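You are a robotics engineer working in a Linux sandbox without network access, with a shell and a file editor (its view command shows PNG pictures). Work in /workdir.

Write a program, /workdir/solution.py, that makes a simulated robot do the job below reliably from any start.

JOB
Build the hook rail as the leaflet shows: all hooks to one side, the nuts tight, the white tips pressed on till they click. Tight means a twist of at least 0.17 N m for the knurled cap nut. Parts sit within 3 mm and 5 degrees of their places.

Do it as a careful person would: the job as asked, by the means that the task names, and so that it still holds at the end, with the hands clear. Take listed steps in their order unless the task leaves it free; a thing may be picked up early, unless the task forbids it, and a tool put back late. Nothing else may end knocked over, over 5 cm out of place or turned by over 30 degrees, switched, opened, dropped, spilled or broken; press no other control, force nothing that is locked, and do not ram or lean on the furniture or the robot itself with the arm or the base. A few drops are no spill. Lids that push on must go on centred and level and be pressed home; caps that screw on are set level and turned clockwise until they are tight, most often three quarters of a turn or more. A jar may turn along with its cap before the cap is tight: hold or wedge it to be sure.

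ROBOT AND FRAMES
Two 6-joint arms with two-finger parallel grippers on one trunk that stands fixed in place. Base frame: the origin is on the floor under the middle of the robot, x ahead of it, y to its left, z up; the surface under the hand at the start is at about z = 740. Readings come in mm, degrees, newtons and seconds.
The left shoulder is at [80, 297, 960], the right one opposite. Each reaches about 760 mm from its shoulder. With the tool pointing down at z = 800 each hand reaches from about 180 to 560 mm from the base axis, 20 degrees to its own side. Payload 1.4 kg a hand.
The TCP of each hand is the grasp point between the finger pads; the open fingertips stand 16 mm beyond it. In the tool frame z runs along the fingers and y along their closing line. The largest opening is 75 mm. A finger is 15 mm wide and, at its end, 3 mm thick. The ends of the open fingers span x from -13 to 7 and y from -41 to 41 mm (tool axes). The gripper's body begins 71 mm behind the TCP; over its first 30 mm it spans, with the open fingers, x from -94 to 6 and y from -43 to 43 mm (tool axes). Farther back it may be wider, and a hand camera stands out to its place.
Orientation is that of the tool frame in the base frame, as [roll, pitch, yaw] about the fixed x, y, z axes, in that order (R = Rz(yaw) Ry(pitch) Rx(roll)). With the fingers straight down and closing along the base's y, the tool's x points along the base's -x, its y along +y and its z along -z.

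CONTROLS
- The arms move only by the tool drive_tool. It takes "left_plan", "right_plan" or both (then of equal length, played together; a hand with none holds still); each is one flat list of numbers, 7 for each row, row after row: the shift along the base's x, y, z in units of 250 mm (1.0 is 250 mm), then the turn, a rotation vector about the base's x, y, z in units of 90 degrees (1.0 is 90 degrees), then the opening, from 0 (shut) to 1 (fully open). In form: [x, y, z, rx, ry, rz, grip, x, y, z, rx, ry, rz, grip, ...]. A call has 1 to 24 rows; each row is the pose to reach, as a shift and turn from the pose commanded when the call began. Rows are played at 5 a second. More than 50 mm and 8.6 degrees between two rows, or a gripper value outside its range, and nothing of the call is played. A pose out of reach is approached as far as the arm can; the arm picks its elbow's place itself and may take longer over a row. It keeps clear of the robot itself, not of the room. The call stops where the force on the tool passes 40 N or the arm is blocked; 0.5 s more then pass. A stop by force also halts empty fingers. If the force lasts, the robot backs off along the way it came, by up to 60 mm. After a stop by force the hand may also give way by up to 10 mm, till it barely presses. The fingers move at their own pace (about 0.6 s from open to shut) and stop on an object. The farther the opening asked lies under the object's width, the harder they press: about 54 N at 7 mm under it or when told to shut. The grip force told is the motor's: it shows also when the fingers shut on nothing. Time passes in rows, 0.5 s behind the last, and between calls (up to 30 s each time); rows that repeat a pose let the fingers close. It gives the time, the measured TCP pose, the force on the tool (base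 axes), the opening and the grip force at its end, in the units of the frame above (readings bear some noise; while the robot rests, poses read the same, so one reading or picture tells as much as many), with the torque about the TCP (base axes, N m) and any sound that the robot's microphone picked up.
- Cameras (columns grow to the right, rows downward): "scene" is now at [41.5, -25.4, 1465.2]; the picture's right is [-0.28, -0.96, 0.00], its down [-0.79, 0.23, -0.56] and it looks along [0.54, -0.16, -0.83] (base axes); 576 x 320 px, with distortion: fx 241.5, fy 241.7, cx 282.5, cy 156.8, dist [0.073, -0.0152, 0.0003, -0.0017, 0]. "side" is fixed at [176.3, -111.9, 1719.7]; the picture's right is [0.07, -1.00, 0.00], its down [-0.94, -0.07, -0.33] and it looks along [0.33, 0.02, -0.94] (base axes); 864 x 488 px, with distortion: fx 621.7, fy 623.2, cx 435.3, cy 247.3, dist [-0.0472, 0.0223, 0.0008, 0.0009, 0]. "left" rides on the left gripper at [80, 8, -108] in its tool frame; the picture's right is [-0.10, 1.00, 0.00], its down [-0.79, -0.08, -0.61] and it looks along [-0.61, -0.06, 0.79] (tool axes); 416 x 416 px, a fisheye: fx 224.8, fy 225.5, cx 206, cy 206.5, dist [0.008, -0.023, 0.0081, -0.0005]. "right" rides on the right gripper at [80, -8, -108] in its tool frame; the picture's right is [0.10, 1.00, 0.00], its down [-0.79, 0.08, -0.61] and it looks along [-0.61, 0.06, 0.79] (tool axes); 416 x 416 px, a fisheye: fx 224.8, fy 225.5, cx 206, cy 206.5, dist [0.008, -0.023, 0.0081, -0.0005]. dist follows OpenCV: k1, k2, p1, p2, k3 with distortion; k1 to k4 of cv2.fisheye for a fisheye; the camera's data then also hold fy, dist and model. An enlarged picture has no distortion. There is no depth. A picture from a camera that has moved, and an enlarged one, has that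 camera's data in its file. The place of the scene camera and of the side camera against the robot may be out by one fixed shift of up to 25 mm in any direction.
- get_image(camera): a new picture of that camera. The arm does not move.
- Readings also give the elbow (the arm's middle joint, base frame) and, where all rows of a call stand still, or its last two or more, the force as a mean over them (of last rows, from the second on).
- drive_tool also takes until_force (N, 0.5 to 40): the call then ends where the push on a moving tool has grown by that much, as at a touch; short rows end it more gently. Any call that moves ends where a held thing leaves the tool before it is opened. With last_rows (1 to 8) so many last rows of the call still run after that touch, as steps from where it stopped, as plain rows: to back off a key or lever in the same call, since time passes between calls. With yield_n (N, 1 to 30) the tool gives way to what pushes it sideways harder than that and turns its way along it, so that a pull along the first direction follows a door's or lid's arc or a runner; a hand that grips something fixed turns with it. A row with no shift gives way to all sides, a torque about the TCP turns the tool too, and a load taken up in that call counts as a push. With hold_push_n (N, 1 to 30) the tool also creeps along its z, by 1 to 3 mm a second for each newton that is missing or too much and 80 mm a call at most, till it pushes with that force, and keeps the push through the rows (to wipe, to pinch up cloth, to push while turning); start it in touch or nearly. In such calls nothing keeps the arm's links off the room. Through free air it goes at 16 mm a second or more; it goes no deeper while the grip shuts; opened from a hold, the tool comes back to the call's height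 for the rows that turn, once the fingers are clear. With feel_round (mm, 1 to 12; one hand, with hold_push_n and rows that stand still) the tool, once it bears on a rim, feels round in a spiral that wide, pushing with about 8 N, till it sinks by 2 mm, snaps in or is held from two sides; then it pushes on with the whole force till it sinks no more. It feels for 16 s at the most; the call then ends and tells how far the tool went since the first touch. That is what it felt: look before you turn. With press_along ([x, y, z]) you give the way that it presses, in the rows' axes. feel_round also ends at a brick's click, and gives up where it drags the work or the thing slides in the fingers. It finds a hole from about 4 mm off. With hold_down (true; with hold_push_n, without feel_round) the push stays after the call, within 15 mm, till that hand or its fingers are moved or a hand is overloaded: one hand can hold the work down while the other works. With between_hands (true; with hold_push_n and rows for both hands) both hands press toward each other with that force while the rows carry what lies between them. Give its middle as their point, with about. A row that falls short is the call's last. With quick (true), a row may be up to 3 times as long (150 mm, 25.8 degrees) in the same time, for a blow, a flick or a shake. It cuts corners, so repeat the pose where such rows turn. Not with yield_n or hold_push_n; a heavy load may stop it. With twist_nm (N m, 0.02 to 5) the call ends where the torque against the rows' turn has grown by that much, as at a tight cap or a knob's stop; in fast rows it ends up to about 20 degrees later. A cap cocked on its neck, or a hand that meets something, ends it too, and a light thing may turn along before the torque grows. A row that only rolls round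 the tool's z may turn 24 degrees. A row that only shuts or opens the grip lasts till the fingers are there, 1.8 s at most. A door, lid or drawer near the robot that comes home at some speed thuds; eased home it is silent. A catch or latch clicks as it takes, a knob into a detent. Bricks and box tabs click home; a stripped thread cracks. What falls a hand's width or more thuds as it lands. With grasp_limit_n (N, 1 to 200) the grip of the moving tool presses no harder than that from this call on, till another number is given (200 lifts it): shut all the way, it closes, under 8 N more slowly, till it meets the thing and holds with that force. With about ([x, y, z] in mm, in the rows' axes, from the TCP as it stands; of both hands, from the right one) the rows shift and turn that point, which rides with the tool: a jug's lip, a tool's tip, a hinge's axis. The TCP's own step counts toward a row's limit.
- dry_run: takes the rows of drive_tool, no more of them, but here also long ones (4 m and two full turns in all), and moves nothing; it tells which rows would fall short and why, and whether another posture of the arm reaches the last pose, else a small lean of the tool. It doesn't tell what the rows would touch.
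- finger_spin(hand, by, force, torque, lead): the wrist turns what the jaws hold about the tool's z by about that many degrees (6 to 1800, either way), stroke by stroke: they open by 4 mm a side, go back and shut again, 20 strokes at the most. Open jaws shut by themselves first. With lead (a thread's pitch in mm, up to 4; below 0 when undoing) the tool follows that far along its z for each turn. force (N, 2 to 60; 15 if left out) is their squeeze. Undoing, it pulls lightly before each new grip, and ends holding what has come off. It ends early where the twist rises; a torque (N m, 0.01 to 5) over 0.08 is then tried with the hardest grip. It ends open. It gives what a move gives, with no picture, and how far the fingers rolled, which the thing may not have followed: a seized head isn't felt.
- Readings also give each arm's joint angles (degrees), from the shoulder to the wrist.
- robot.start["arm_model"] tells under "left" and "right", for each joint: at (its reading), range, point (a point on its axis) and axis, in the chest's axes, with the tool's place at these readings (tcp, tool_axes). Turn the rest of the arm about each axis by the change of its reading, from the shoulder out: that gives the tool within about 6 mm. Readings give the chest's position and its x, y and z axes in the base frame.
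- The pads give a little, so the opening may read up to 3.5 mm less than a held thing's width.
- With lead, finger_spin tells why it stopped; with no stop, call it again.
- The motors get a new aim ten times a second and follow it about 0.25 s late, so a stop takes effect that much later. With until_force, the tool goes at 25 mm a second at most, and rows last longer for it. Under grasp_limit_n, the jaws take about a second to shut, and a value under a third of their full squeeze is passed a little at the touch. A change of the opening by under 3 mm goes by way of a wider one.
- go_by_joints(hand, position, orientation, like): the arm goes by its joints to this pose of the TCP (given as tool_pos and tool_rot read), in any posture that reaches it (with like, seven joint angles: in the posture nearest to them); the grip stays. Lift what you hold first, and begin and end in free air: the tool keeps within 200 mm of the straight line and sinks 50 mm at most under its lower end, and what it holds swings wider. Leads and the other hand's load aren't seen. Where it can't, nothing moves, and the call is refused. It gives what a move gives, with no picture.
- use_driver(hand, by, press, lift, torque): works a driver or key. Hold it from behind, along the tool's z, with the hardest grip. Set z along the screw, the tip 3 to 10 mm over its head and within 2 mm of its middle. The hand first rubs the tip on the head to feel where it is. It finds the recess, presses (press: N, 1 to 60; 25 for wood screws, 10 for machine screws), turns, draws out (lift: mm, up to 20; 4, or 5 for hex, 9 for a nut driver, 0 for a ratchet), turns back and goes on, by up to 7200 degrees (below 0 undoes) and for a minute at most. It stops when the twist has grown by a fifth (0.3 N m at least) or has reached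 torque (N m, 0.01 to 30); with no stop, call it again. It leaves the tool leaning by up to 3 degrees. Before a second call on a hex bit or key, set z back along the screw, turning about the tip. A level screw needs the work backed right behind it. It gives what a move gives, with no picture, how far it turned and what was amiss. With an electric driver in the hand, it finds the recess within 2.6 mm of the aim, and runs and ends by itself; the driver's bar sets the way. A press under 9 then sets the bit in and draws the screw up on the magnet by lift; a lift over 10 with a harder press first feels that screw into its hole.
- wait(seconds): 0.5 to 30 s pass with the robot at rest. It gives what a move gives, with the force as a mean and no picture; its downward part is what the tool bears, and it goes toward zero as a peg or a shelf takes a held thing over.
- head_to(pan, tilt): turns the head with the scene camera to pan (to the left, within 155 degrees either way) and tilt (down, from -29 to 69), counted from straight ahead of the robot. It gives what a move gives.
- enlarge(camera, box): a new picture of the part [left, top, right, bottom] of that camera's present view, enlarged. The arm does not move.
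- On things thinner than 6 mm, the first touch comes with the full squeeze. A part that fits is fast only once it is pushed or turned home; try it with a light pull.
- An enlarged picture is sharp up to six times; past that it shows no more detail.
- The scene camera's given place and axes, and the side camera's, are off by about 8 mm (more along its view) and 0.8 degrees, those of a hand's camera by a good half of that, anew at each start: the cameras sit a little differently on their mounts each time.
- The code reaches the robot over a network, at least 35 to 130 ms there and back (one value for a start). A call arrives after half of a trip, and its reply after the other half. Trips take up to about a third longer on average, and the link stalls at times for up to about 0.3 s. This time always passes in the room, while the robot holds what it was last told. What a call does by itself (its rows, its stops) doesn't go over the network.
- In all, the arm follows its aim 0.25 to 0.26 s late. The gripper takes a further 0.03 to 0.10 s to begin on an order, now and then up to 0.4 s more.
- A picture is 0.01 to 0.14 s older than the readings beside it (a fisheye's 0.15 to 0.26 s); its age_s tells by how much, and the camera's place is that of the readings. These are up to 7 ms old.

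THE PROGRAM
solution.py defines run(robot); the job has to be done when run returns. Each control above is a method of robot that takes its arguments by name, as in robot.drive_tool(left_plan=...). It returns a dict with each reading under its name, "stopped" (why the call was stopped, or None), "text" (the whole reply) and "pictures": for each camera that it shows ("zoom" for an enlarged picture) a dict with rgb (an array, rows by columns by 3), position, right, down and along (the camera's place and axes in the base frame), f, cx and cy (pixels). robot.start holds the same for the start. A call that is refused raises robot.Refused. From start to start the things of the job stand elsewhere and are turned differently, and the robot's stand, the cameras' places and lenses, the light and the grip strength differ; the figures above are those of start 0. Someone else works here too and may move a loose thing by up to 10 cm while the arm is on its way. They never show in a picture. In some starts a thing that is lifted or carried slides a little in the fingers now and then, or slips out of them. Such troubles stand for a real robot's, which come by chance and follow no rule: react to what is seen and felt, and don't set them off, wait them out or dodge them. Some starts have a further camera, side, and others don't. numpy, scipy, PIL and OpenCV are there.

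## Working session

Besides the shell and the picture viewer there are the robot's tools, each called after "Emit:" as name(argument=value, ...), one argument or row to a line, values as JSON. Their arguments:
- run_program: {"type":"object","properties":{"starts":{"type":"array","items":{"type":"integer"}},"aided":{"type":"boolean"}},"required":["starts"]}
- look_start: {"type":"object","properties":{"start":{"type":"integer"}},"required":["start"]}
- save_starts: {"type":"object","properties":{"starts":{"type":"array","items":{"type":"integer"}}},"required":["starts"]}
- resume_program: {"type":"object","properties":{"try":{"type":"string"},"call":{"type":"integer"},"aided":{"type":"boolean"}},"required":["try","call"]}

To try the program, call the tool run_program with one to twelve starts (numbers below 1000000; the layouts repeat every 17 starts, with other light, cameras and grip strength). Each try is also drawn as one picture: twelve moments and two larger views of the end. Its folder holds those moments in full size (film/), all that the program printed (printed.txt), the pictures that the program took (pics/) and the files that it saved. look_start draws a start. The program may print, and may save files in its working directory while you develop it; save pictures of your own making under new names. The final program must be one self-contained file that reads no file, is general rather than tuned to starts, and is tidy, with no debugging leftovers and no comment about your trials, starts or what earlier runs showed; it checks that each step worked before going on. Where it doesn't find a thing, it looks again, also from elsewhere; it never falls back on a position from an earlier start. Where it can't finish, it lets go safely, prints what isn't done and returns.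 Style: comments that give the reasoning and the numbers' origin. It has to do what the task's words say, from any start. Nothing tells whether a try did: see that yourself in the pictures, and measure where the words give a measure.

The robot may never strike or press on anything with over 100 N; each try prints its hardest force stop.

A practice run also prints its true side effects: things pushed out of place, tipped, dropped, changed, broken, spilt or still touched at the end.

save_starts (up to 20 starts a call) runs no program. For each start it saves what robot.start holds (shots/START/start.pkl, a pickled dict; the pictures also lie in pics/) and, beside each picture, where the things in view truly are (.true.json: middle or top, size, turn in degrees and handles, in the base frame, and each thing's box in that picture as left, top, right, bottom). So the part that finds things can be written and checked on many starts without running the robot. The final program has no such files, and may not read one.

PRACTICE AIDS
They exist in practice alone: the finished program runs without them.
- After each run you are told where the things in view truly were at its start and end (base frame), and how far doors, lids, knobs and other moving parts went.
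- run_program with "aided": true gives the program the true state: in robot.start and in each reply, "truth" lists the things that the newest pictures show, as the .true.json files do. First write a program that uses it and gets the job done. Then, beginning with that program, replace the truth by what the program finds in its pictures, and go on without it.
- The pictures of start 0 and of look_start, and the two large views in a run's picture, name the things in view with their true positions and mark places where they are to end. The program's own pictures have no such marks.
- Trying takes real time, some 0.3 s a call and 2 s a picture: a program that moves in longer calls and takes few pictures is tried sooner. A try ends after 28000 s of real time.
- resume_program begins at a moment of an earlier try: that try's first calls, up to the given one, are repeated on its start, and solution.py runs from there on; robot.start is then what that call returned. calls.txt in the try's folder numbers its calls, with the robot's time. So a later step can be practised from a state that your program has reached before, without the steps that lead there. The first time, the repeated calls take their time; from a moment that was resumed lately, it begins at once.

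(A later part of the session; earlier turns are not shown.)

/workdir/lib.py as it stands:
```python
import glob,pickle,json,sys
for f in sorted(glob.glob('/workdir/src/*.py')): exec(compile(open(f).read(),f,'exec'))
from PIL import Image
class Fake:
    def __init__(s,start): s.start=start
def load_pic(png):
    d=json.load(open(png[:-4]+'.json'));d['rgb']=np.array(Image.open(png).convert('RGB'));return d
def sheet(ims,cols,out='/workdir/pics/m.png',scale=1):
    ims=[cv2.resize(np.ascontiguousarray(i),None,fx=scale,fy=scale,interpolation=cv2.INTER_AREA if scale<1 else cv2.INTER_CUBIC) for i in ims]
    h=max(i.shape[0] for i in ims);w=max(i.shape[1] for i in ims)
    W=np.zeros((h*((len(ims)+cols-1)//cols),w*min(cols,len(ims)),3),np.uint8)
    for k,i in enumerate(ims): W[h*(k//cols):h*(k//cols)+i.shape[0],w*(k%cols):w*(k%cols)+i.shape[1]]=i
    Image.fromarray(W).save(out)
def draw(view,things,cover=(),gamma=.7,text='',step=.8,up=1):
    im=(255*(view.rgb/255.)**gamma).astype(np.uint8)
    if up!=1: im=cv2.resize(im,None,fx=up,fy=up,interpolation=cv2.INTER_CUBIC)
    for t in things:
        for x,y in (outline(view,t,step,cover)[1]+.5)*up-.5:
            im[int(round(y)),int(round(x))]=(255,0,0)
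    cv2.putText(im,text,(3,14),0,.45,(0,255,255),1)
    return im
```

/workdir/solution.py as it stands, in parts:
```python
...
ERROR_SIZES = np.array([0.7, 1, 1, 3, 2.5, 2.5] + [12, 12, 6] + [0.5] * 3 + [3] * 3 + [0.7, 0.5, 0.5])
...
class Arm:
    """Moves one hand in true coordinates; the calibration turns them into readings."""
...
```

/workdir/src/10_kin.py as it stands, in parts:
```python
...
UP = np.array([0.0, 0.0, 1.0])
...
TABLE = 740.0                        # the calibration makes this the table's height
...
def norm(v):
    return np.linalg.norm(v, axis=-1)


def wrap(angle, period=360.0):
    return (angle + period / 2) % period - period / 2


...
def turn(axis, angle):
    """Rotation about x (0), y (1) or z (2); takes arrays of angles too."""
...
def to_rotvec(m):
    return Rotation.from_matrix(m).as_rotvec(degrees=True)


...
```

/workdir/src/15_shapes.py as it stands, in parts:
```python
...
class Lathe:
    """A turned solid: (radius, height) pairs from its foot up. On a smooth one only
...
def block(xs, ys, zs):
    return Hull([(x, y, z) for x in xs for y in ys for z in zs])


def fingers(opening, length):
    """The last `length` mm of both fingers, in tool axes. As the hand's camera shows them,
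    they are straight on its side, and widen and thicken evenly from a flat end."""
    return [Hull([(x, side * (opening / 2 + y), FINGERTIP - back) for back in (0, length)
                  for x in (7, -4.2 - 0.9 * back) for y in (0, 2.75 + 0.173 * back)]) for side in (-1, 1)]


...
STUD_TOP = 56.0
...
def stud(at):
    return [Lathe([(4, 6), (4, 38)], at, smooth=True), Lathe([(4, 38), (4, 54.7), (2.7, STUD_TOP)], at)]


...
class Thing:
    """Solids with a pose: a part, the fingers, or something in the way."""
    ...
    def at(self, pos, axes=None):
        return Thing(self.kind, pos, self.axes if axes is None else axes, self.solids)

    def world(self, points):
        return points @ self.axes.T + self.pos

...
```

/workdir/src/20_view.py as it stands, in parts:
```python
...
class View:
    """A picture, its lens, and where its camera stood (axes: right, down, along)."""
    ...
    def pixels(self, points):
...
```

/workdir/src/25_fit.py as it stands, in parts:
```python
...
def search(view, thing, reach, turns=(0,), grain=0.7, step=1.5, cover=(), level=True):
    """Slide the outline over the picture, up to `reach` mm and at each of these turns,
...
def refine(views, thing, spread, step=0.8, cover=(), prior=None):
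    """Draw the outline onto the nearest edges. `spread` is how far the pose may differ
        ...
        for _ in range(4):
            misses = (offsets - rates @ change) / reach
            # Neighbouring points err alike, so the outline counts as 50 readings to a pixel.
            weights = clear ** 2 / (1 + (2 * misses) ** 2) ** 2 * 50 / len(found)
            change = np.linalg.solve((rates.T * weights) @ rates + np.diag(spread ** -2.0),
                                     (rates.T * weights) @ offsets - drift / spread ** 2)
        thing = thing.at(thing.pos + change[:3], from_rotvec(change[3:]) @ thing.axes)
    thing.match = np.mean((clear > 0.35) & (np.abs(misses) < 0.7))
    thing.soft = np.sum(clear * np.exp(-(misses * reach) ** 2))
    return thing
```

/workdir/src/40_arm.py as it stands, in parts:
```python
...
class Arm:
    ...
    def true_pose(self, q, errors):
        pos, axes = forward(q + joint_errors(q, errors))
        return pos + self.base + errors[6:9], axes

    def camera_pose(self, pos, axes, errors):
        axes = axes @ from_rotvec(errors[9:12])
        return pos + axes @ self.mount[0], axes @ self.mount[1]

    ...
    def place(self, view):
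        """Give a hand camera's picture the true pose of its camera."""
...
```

View /workdir/pics/m.png

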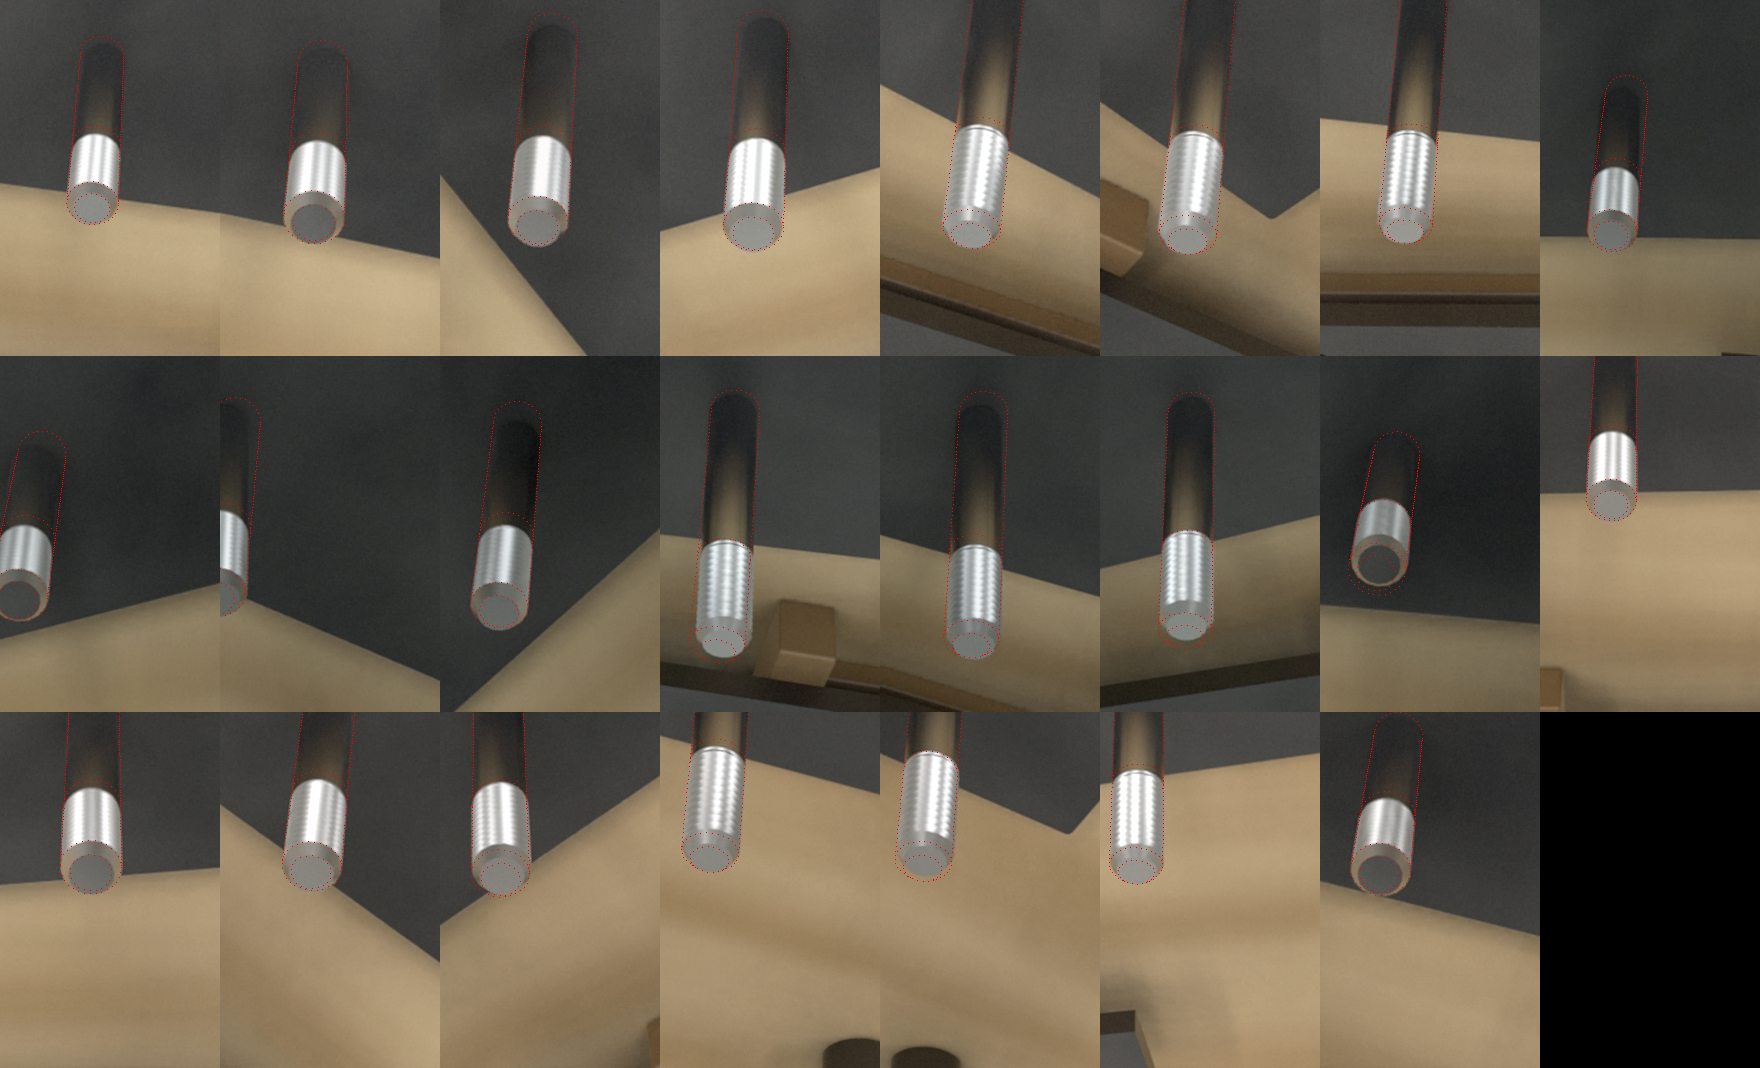

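```bash
cd /workdir && cat >> lib.py <<'E'
np.set_printoptions(linewidth=200,suppress=True)
def tune(D,shape,p0,steps,rounds=3):
    """D: [views, thing, spread, cover]; joint Gauss-Newton by coordinate probing"""
    p=np.array(p0,float);steps=np.array(steps,float)
    def ev(p,keep=False):
        S=shape(p);c=0
        for e in D:
            r=refine(e[0],Thing(e[1].kind,e[1].pos,e[1].axes,S),e[2],cover=e[3]);c+=getattr(r,'soft',0)
            if keep: e[1]=r
        return c/len(D)
    for k in range(rounds):
        ev(p,True);c0=ev(p)
        for i in range(len(p)):
            for sg in (1,-1):
                moved=False
                while True:
                    q=p.copy();q[i]+=sg*steps[i];c=ev(q)
                    if c<=c0: break
                    p,c0,moved=q,c,True
                if moved: break
        print(k,p.round(2),round(c0,4),flush=True);steps*=.55
    ev(p,True)
    return p
E
sed -i 's/thing.soft = np.sum(/thing.soft = np.mean(/' src/25_fit.py
cat > t.py <<'E'
from lib import *
D=[]
for s in (0,1,2,5,13):
    d=pickle.load(open(f'runs/007_start{s}/data.pkl','rb'))
    A=Arm(Fake(d['start']),'right')
    pl=[t for t in d['start']['truth'] if t['name']=='wall plate'][0];P=Thing('plate',[*pl['centre'][:2],740],turn(2,wrap(pl['yaw']+90,180)))
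    S=P.world(STUD_PLACES)
    for k,w,z in d['cal'][1::2]:
        v=A.place(View(z[0]));g=Thing('stud',S[k])
        f=refine([v],search(v,g,30,level=False),[8,8,8,3,3,.01])
        D.append([[v],f,[8,8,8,3,3,.01],()])
def shape(p): return [Lathe([(p[0],p[5]),(p[0],p[1])],smooth=False),Lathe([(p[2],p[1]),(p[2],p[3]),(p[4],56)])]
def shape(p): return [Lathe([(p[0],p[4]),(p[0],p[1]+.5)]),Lathe([(4,p[1]),(4,p[2]),(p[3],56)])]
p=tune(D,shape,[3.8,39,54.2,2.8,8],[.1,.4,.3,.1,.7],4)
ims=[]
for vs,f,_,_ in D[:8]:
    c=vs[0].pixels(f.world(UP*42)).astype(int)*2
    ims.append(draw(vs[0],[f],up=2,step=.5)[max(0,c[1]-330):c[1]+170,max(0,c[0]-110):c[0]+110])
sheet(ims,8)
E
time python3 t.py
```

```text
0 [ 4.  38.6 54.2  2.9 10.8] 0.4843
1 [ 4.   38.6  54.36  2.9  10.8 ] 0.4891
2 [ 4.   38.96 54.36  2.93 10.38] 0.4923
3 [ 3.98 39.03 54.36  2.93 10.38] 0.4928
real	0m23.114s
user	0m22.772s
sys	0m0.149s
```

View /workdir/pics/m.png

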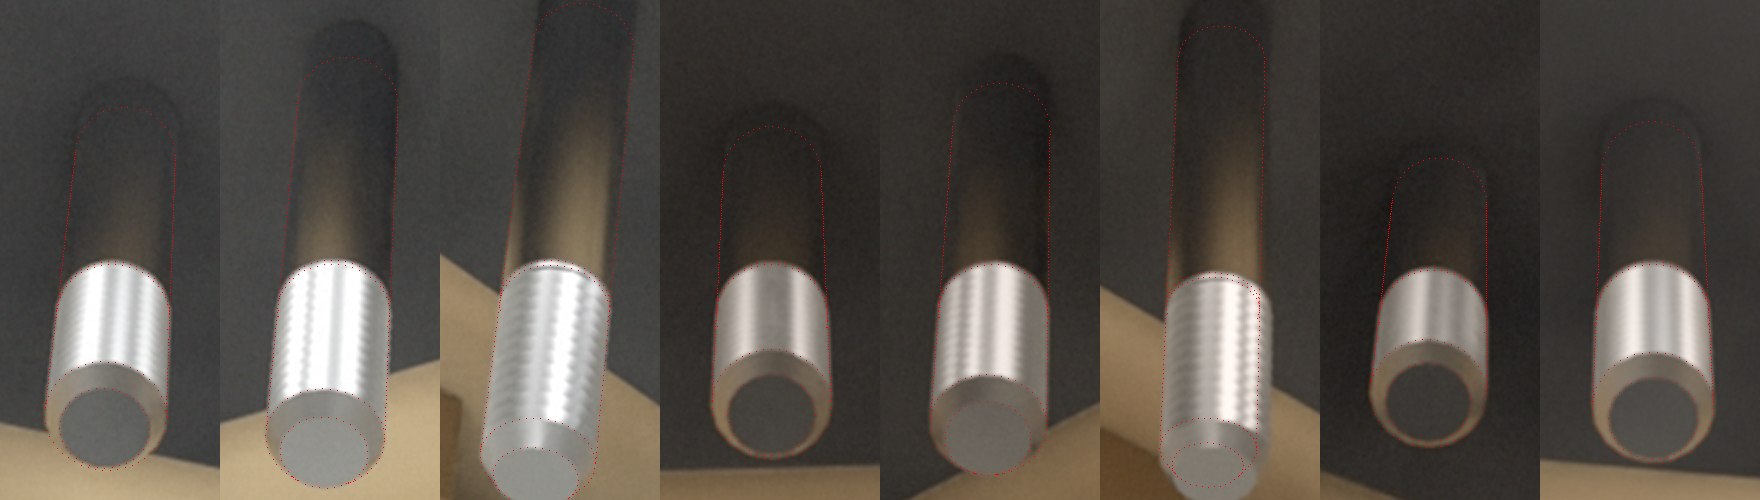

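```bash
cd /workdir && python3 - <<'E'
s=open('src/15_shapes.py').read()
s=s.replace("[Lathe([(4, 6), (4, 38)], at, smooth=True), Lathe([(4, 38), (4, 54.7), (2.7, STUD_TOP)], at)]","[Lathe([(4, 6), (4, 39)], at, smooth=True), Lathe([(4, 38.7), (4, 54.4), (2.9, STUD_TOP)], at)]")
open('src/15_shapes.py','w').write(s)
E
cat > t.py <<'E'
from lib import *
ims=[]
for s in (0,1,2,4,5,6,7,10,11,13,14,16):
    d=pickle.load(open(f'runs/007_start{s}/data.pkl','rb'))
    A=Arm(Fake(d['start']),'right')
    vs=[A.place(View(p)) for p in d['cal'][0][2][1:]]
    t=Thing('f',*vs[0].tool,fingers(75,22))
    c=[refine(vs,search(v,t,12,level=False),[4,4,4,.4,.4,.4],prior=t) for v in vs];c=[refine(vs,t2,[4,4,4,.4,.4,.4],prior=t) for t2 in c];t2=max(c,key=lambda t:t.match)
    v=vs[0];A.mount=(v.pos-t2.pos)@t2.axes,t2.axes.T@v.axes
    pl=[t for t in d['start']['truth'] if t['name']=='wall plate'][0];P=Thing('plate',[*pl['centre'][:2],740],turn(2,wrap(pl['yaw']+90,180)))
    M=np.array([[0,100,56],[0,-100,56],[30,0,6],[-30,0,6]]);ms=[];F=[]
    for k,w,z in d['cal']:
        v=A.place(View(w));cov=[Thing('f',*v.tool,fingers(75,80))]
        g=search(v,P,40,turns=range(-6,7,2),grain=1.5,step=3,cover=cov)
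        f=g
        for _ in range(3): f=refine([v],f,[10,10,10,3,3,3],step=2,cover=cov,prior=g)
        F.append((v,(f.pos-v.pos)@v.axes,v.axes.T@f.axes))
        ms.append(f.match)
        if s in (0,4) and len(ms)<5: ims.append(draw(v,[f],cov,text='%.2f'%f.match,step=2,up=2)[100:560])
    def res(x):
        e=x[:15]*ERROR_SIZES;Q=P.at(P.pos+[x[15]*3,x[16]*3,0],turn(2,x[17])@P.axes);r=[]
        for v,p,a in F:
            cp,ca=A.camera_pose(*A.true_pose(v.joints,e),e)
            f=P.at(cp+ca@p,ca@a);near=np.array([0,np.clip(((v.tool[0]-P.pos)@P.axes)[1],-127,127),50])
            r.append(np.r_[(f.world(near)-Q.world(near))/.5,to_rotvec(f.axes@Q.axes.T)/.25])
        return np.r_[np.ravel(r),x]
    o=least_squares(res,np.zeros(18),loss='soft_l1');r=o.fun[:-18].reshape(-1,6)*([.5]*3+[.25]*3)
    print(s,round(t2.match,2),np.round(ms,2),(o.x[:15]*ERROR_SIZES).round(1),'\n   pos',norm(r[:,:3]).round(1),'ang',norm(r[:,3:]).round(1))
sheet(ims,2)
E
time python3 t.py
```

```text
0 0.65 [0.68 0.77 0.61 0.58 0.6  0.7  0.85] [ 0.5 -1.2  0.6 -0.  -1.7  0.7  1.6  2.5 -3.7 -0.8 -0.2 -0.7  0.   0.2  0.4] 
   pos [1.4 1.7 1.5 1.8 3.  5.6 2.1] ang [1.  1.1 0.2 1.2 1.9 0.9 1.1]
1 0.62 [0.71 0.81 0.7  0.62 0.76 0.69 0.75 0.8 ] [-0.1 -1.2  1.   1.4  0.2 -1.6 10.9  0.1 -2.1 -0.2 -0.4 -1.   0.3  0.1  1.3] 
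   pos [1.  0.4 2.4 1.3 0.8 0.9 0.6 0.8] ang [0.4 0.4 0.3 0.2 0.7 0.7 0.6 0.3]
2 0.56 [0.71 0.8  0.65 0.68 0.57 0.71 0.78] [ 0.  -0.3  0.8  0.5 -0.5 -0.8  5.2  0.7 -1.  -0.1 -0.2 -0.1 -0.1  0.   0.9] 
   pos [1.  0.8 3.3 0.8 3.6 1.3 0.7] ang [0.3 0.2 0.2 0.6 0.8 0.7 0.8]
4 0.48 [0.64 0.79 0.59 0.88 0.85 0.68 0.78 0.84] [-0.2 -1.4  1.6  1.8  0.3 -4.5 11.3  1.6 -2.   0.6 -0.3 -0.4  0.1  0.   0.5] 
   pos [1.7 1.7 7.  1.3 0.6 4.1 0.3 1.4] ang [0.8 0.5 0.8 0.8 0.2 0.9 0.7 0.5]
5 0.55 [0.66 0.84 0.67 0.64 0.85 0.79 0.87 0.79] [ 0.  -1.3  1.  -0.2  1.2  1.1  4.7 -2.2 -2.  -0.5  0.1 -0.3  0.3  0.3  1.3] 
   pos [0.7 1.2 1.4 0.7 0.7 0.8 1.  1.2] ang [0.3 0.3 0.2 0.3 0.6 0.5 0.5 0.4]
6 0.37 [0.69 0.79 0.63 0.68 0.88 0.81 0.89 0.75] [ 0.2  0.1  1.  -2.6 -0.9  0.  -0.7  4.4  6.4 -0.4  0.  -0.3  0.5  0.4  1. ] 
   pos [1.3 0.7 2.  3.  0.5 0.1 1.6 1.3] ang [0.3 0.2 0.5 0.6 0.4 0.5 0.4 0.3]
7 0.39 [0.66 0.86 0.64 0.62 0.81 0.8  0.84 0.78] [-0.  -0.5  0.7  0.5 -1.9 -4.2  7.2  4.6 -1.8 -0.1 -0.2 -1.4  0.2  0.3  0.6] 
   pos [0.9 2.1 3.1 2.8 0.6 0.9 1.3 2.3] ang [0.3 1.3 0.2 0.8 0.6 0.6 0.6 0.1]
10 0.54 [0.57 0.75 0.63 0.56 0.58 0.59 0.56 0.71] [-0.2  1.8 -1.7 -0.6 -0.4  0.5 -7.5  4.3  3.8 -1.5 -0.5 -0.3 -0.1 -0.3  0.5] 
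   pos [1.  3.4 5.2 2.4 0.5 2.6 5.4 0.6] ang [1.3 0.5 0.7 1.4 0.9 0.2 2.5 0.7]
11 0.32 [0.58 0.76 0.7  0.65 0.53 0.59 0.57 0.73] [-0.1  0.4 -0.7 -1.1  0.4  0.2 -0.7  0.6  1.9 -0.2  0.8  0.  -0.  -0.1  0.2] 
   pos [4.9 1.4 3.  3.1 6.2 1.2 2.3 1.8] ang [0.5 1.5 0.4 0.2 3.  2.  2.1 3. ]
13 0.54 [0.67 0.81 0.64 0.64 0.87 0.6  0.83 0.78] [ 0.3 -0.2  0.5 -1.1 -1.4 -1.2 -0.3  1.5  3.9 -0.5  0.1 -0.1  0.4  0.   1.4] 
   pos [0.9 0.9 1.5 0.7 0.8 4.3 1.3 0.8] ang [0.3 0.2 0.3 0.4 0.9 1.9 0.9 0.2]
14 0.36 [0.66 0.76 0.83 0.66 0.7  0.41 0.85] [ 0.   1.   3.  -4.4 -2.3 -4.3  0.6  6.3 16.8 -0.2 -0.  -0.1 -0.2  0.1  0.3] 
   pos [1.4 2.2 2.8 1.6 2.6 0.5 2.2] ang [1.8 1.9 0.2 0.3 0.3 2.1 0.4]
16 0.34 [0.51 0.79 0.58 0.54 0.57 0.59 0.53] [ -0.1  -0.1  -0.5   2.8  -0.6  -0.1  -2.   -0.9 -13.3   0.3  -0.1   0.8  -2.5  -0.2   0.5] 
   pos [7.6 3.3 5.4 1.4 1.6 7.6 6.3] ang [0.6 1.2 0.1 0.2 1.  0.7 2.8]
real	1m1.828s
user	1m1.104s
sys	0m0.678s
```

View /workdir/pics/m.png

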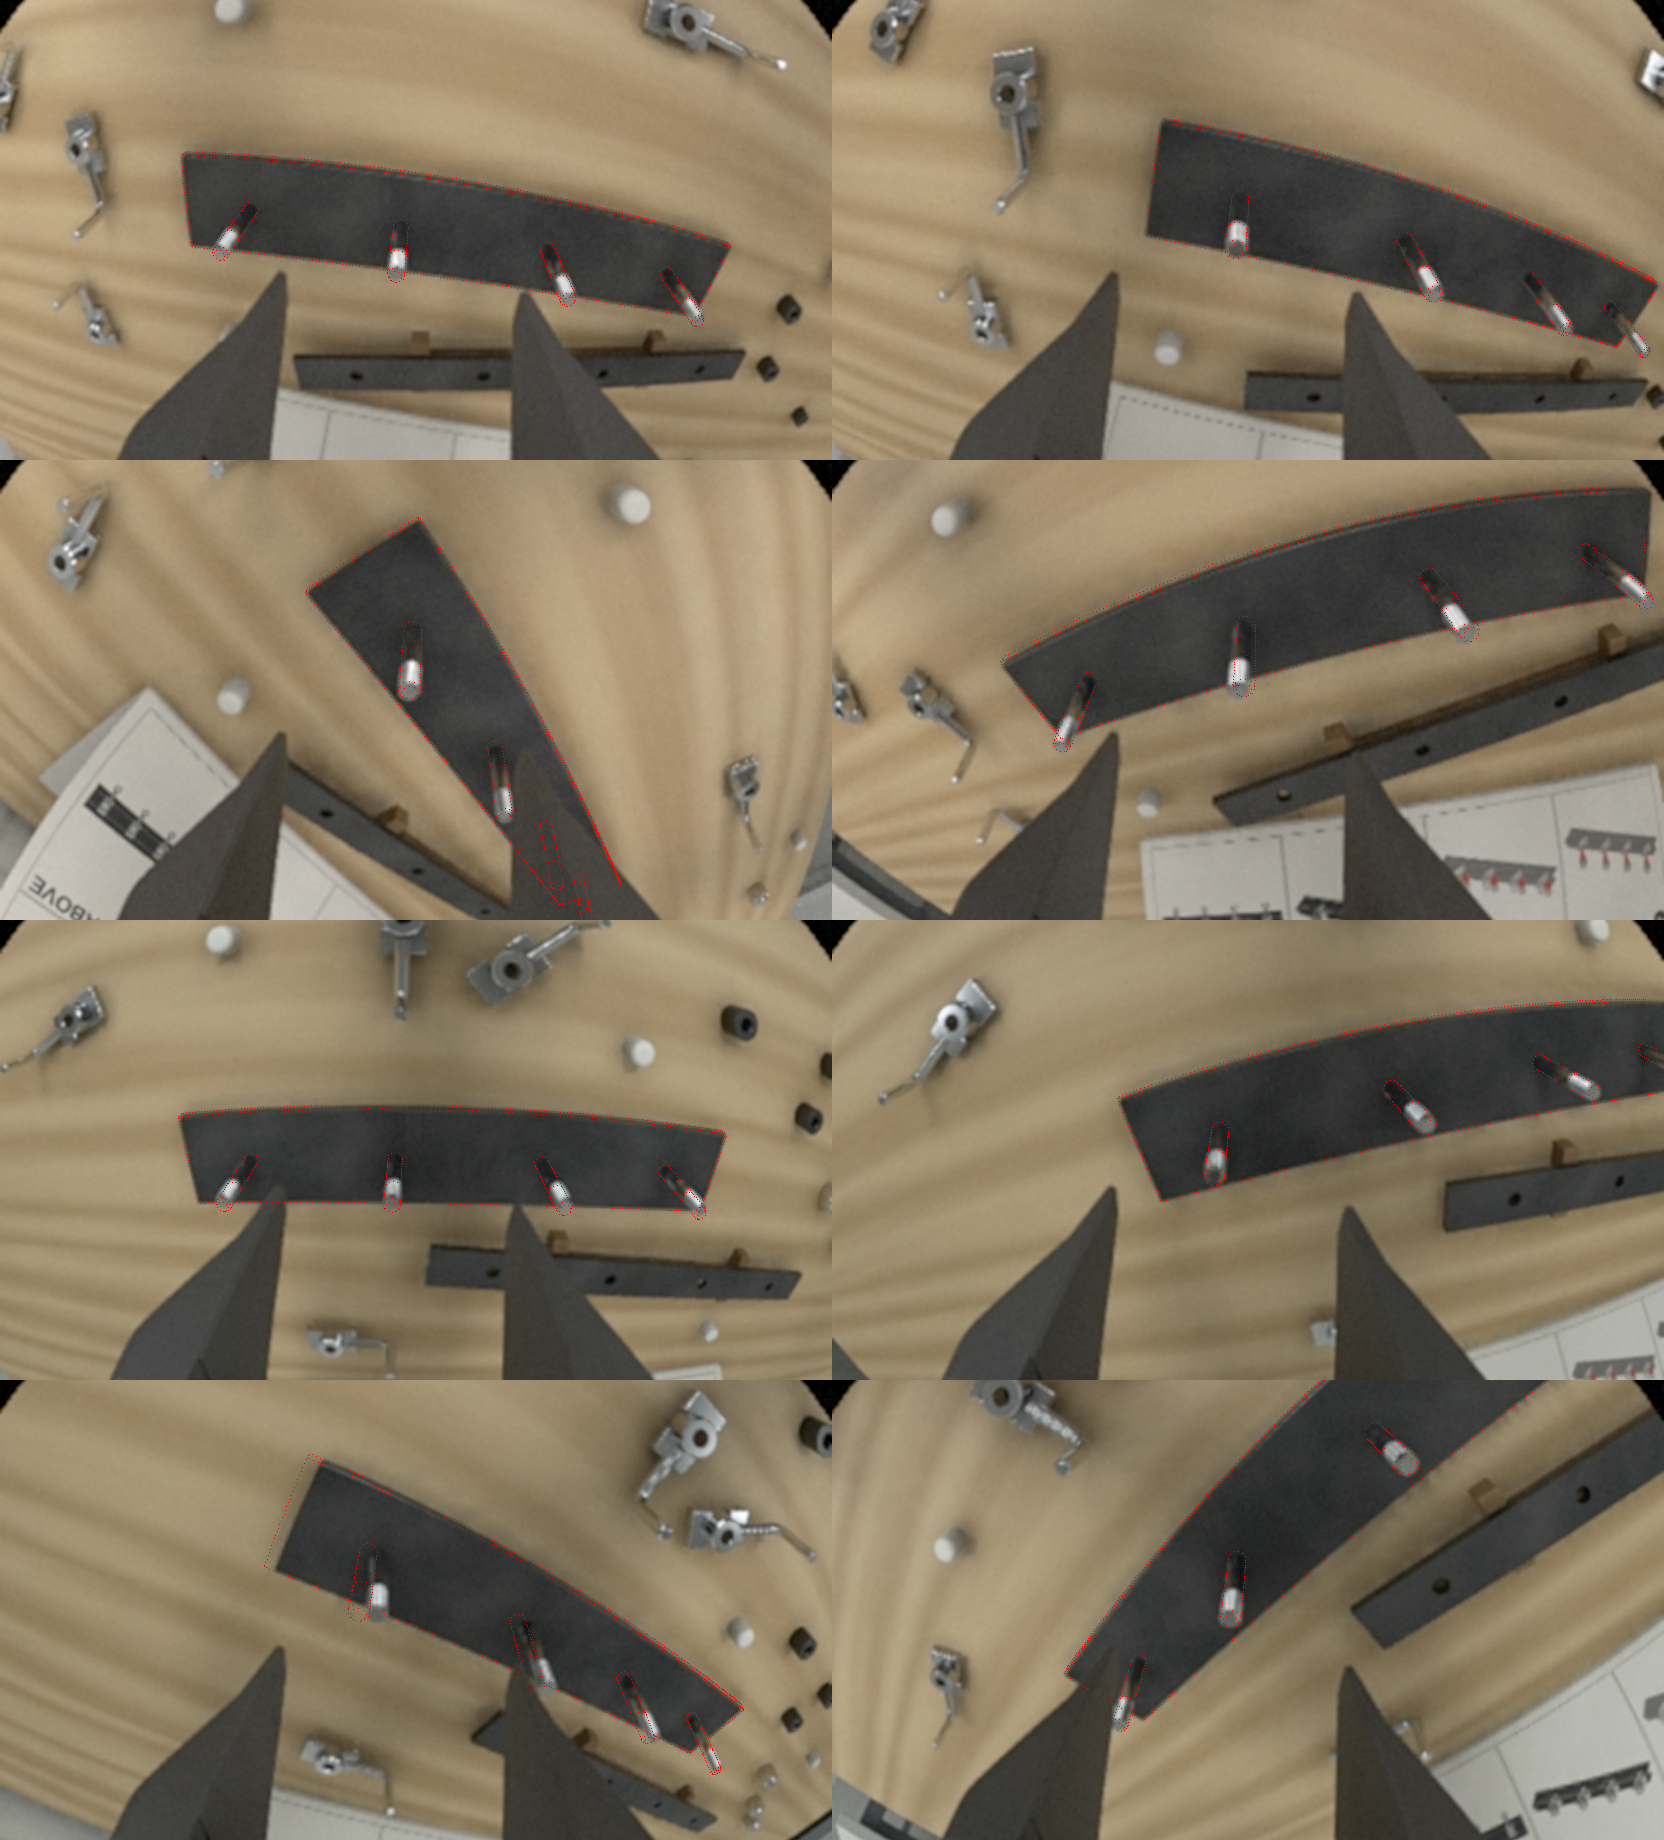

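```bash
cd /workdir
cat > src/30_survey.py <<'E'


# ---------------------------------------------------------------- the survey

# The stretch of table that either arm can reach, in tiles that the head camera enlarges.
TILE_XS = ((130, 360), (340, 580), (560, 820))
TILE_YS = ((-700, -310), (-340, 50), (20, 410))
MAP_GRAIN = 0.7          # mm to a pixel of the map, about what the tiles resolve


def top_view(tiles):
    """The tiles share one eye, so they join into one picture that looks straight down."""
    eye = tiles[0].pos
    far, left = TILE_XS[-1][1], TILE_YS[-1][1]
    x, y = np.meshgrid(np.arange(far, TILE_XS[0][0], -MAP_GRAIN), np.arange(left, TILE_YS[0][0], -MAP_GRAIN),
                       indexing="ij")
    ground = np.stack([x, y, np.full(x.shape, TABLE)], -1)
    rgb, best = np.zeros(ground.shape, np.uint8), np.zeros(x.shape)
    for tile in tiles:
        px = tile.pixels(ground).astype(np.float32)
        inside = np.minimum(px, tile.size - 1 - px).min(-1)
        rgb[inside > best] = cv2.remap(tile.rgb, px, None, cv2.INTER_LINEAR)[inside > best]
        best = np.maximum(best, inside)
    return View(dict(rgb=rgb, position=eye, right=[0, -1, 0], down=[-1, 0, 0], along=[0, 0, -1],
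                     f=(eye[2] - TABLE) / MAP_GRAIN, cx=(left - eye[1]) / MAP_GRAIN, cy=(far - eye[0]) / MAP_GRAIN))
E
cat > t.py <<'E'
from lib import *
ims=[];V={}
for s in (0,1,2,4,5,6,7,10,11,13,14,16):
    d=pickle.load(open(f'runs/007_start{s}/data.pkl','rb'))
    v=top_view([View(t) for t in d['tiles']]);V[s]=v
    ims.append(v.rgb)
pickle.dump({s:v.__dict__ for s,v in V.items()},open('/tmp/tops.pkl','wb'))
sheet(ims,3,scale=.4)
E
time python3 t.py
```

```text
real	0m19.350s
user	0m17.198s
sys	0m2.141s
```

View /workdir/pics/m.png

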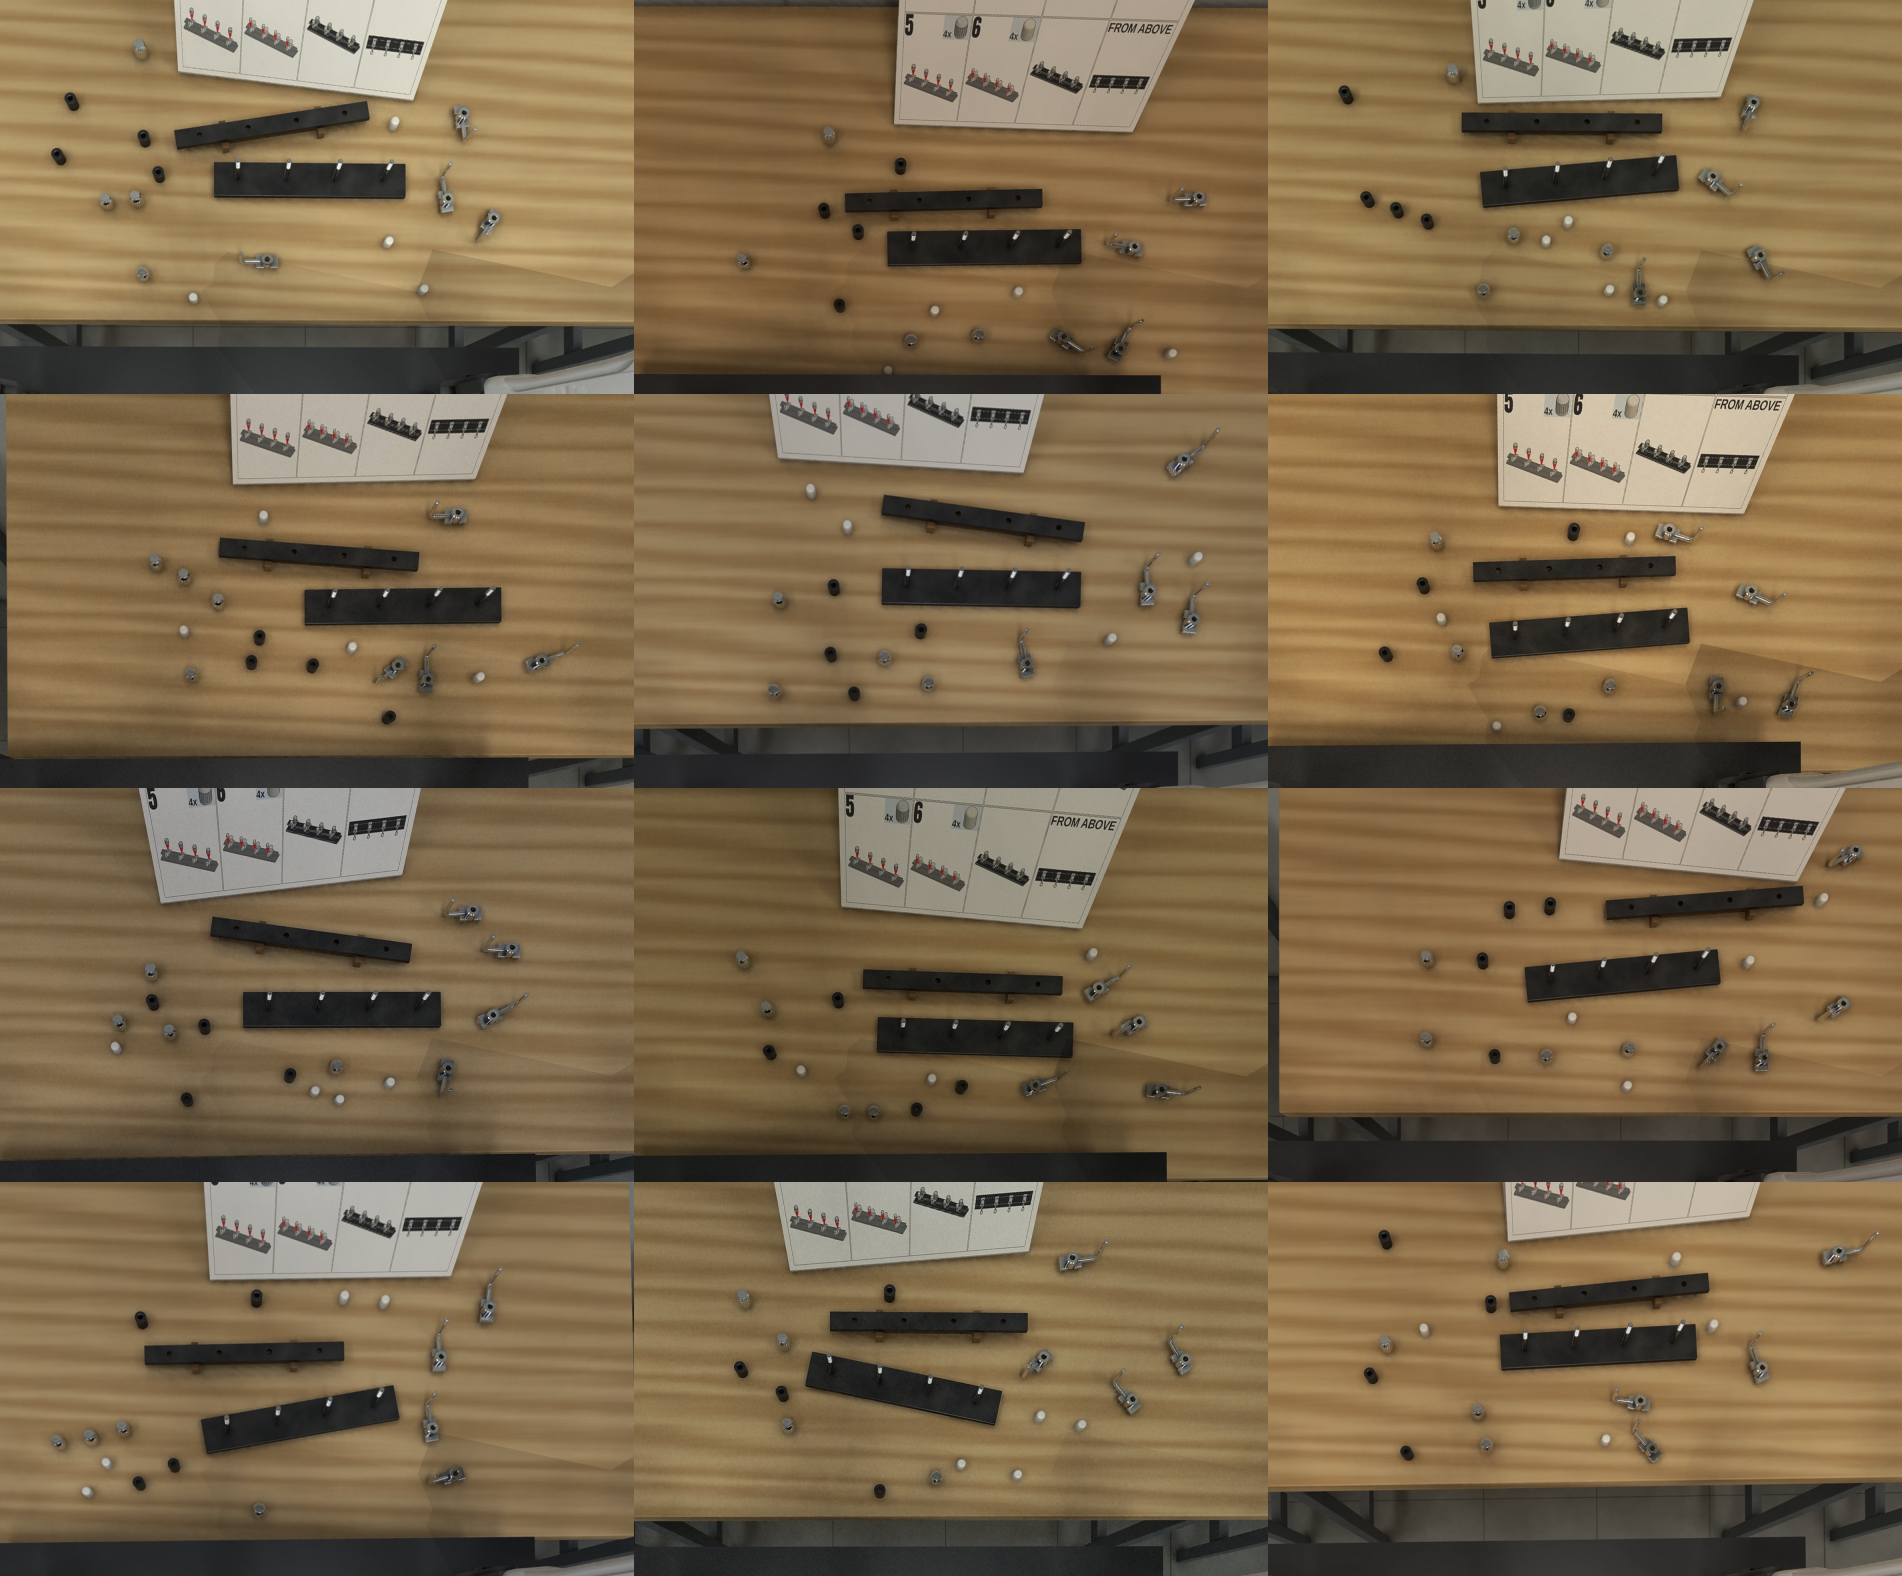

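```bash
cd /workdir && cat > t.py <<'E'
from lib import *
# board front edge from two cameras: orthorectify side pictures at several heights
ims=[]
for s in (0,1,2,3,5,10):
    d=pickle.load(open(f'shots/{s}/start.pkl','rb'))
    print(s,{k:np.round(p['position']) for k,p in d['pictures'].items() if k in('side','scene')})
    if 'side' in d['pictures']: ims.append(d['pictures']['side']['rgb'])
sheet(ims,2,scale=.8)
E
python3 t.py
```

```text
0 {'scene': array([  42.,  -25., 1465.]), 'side': array([ 176., -112., 1720.])}
1 {'scene': array([  28.,  -32., 1456.]), 'side': array([  225., -1015.,  1067.])}
2 {'scene': array([  36.,   -2., 1457.]), 'side': array([ -75., -846., 1078.])}
3 {'scene': array([  31.,  -24., 1456.]), 'side': array([ 514.,  531., 1389.])}
5 {'scene': array([  30.,  -26., 1456.]), 'side': array([ 626.,  513., 1480.])}
10 {'scene': array([  11.,  -40., 1448.]), 'side': array([ -96., -805., 1367.])}
```

View /workdir/pics/m.png

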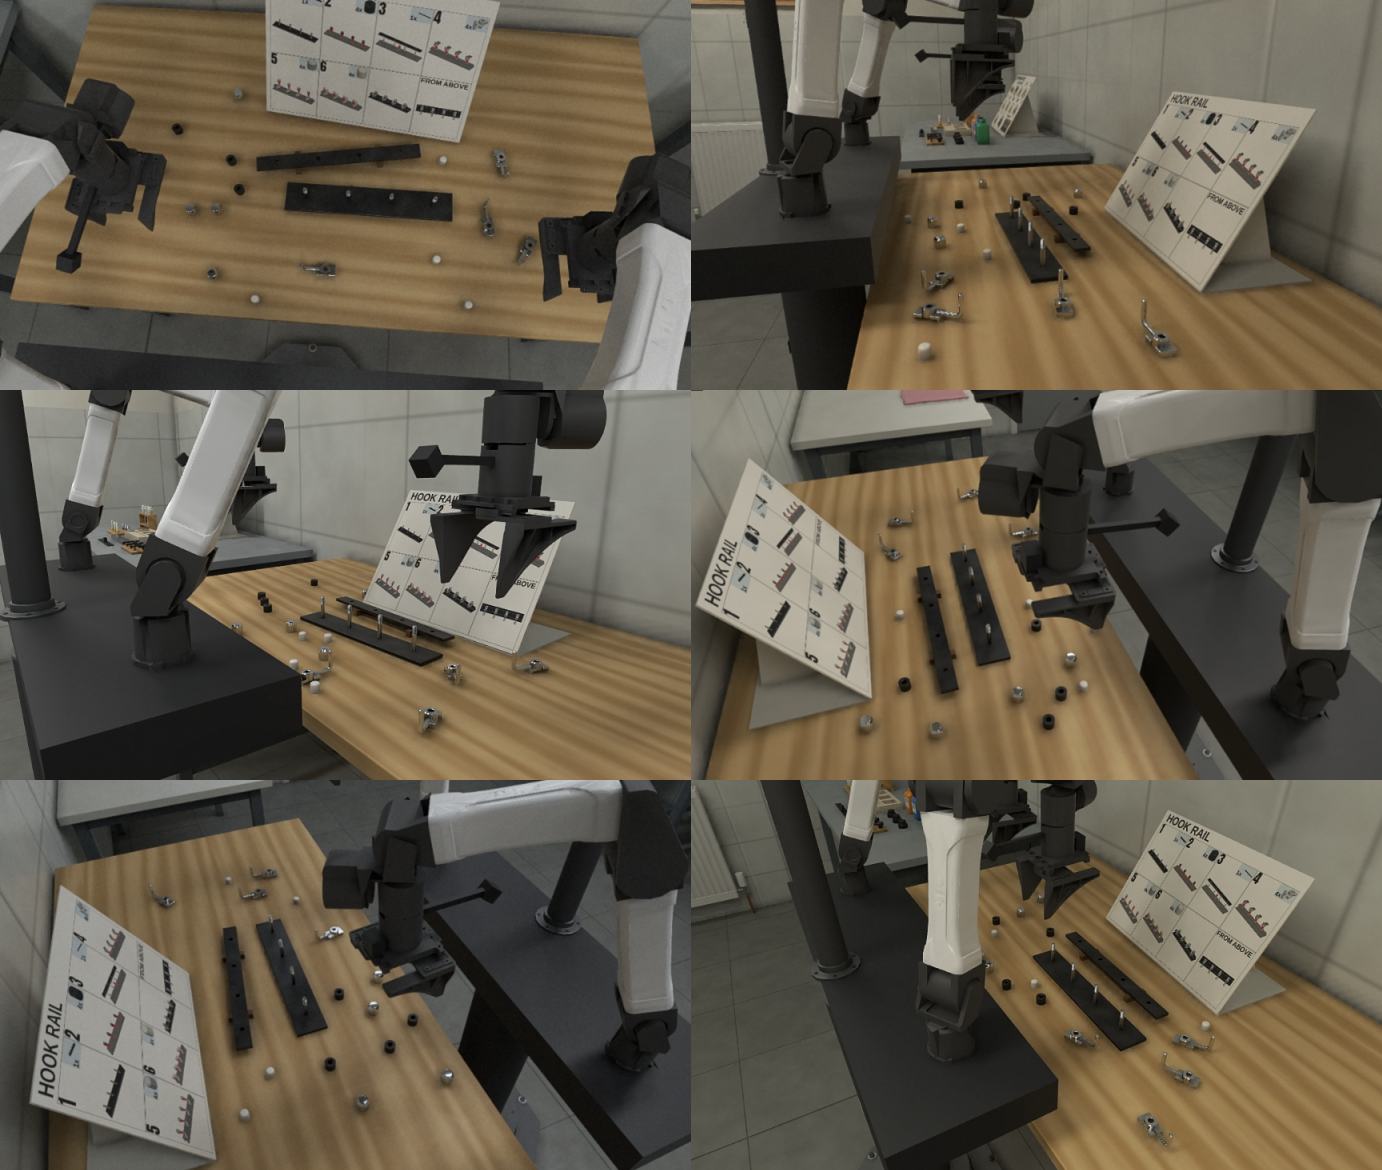

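```bash
cd /workdir && cat > t.py <<'E'
from lib import *
V={s:View(pickle.load(open(f'shots/{s}/start.pkl','rb'))['pictures']['side']) for s in (1,2,3,5,10)}
O={1:(691,0),2:(0,390),10:(691,780),3:(691,390),5:(0,780)}
def px(s,p): return (np.array(p)-O[s])/.8
def tri(obs,x0): 
    r=least_squares(lambda x:np.ravel([V[s].pixels(x)-px(s,p) for s,p in obs]),x0);return r.x.round(),r.fun.round()
print('board top',tri([(1,(872,234)),(2,(301,676)),(10,(1057,1076))],[150,-420,880.]))
print('board bot',tri([(1,(875,283)),(2,(302,733)),(10,(1058,1110))],[150,-420,820.]))
for s,c in ((1,[(1203,293),(1314,109),(1171,92),(1105,209)]),(10,[(1216,1013),(1314,873),(1166,811),(1107,918)])):
    def f(x):
        R=turn(2,x[2]);loc=np.array([[0,-x[3],0],[x[4],-x[3],x[5]],[x[4],x[3],x[5]],[0,x[3],0]])
        return (V[s].pixels(loc@R.T+[x[0],x[1],740])-np.array([px(s,p) for p in c])).ravel()
    r=least_squares(f,[600,-200,0,200,140,250.]);print(s,r.x.round(),r.fun.round())
# overlay a hand model
ims=[]
for s,side in ((2,'right'),(3,'left'),(5,'left'),(10,'right')):
    d=pickle.load(open(f'shots/{s}/start.pkl','rb'));A=Arm(Fake(d),side);v=V[s]
    S=[block((-94,8),(-43,43),(-86,-71)),Lathe([(30,-166),(30,-86)],(-44,0,0)),block((66,100),(-24,24),(-130,-94)),block((-110,-14),(-32,32),(-200,-135))]+fingers(75,87)
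    t=Thing('h',*A.pose,S);im=draw(v,[t],step=3,up=2);c=(v.pixels(t.world(np.array([-20,0,-100.])))*2).astype(int)
    ims.append(im[max(0,c[1]-280):c[1]+280,max(0,c[0]-280):c[0]+280])
sheet(ims,4,scale=.8)
E
python3 t.py
```

```text
board top (array([ 154., -444.,  869.]), array([  3.,  -1., -10.,  -1.,  10.,   4.]))
board bot (array([ 151., -451.,  808.]), array([ 2., -2., -7.,  1.,  9.,  2.]))
1 [ 614. -241.   -1.  215.  147.  268.] [-0. -0.  0.  0. -0. -1.  0.  0.]
10 [ 591. -149.   -4.  208.  151.  268.] [ 1. -1. -1.  2.  2. -3. -2.  1.]
```

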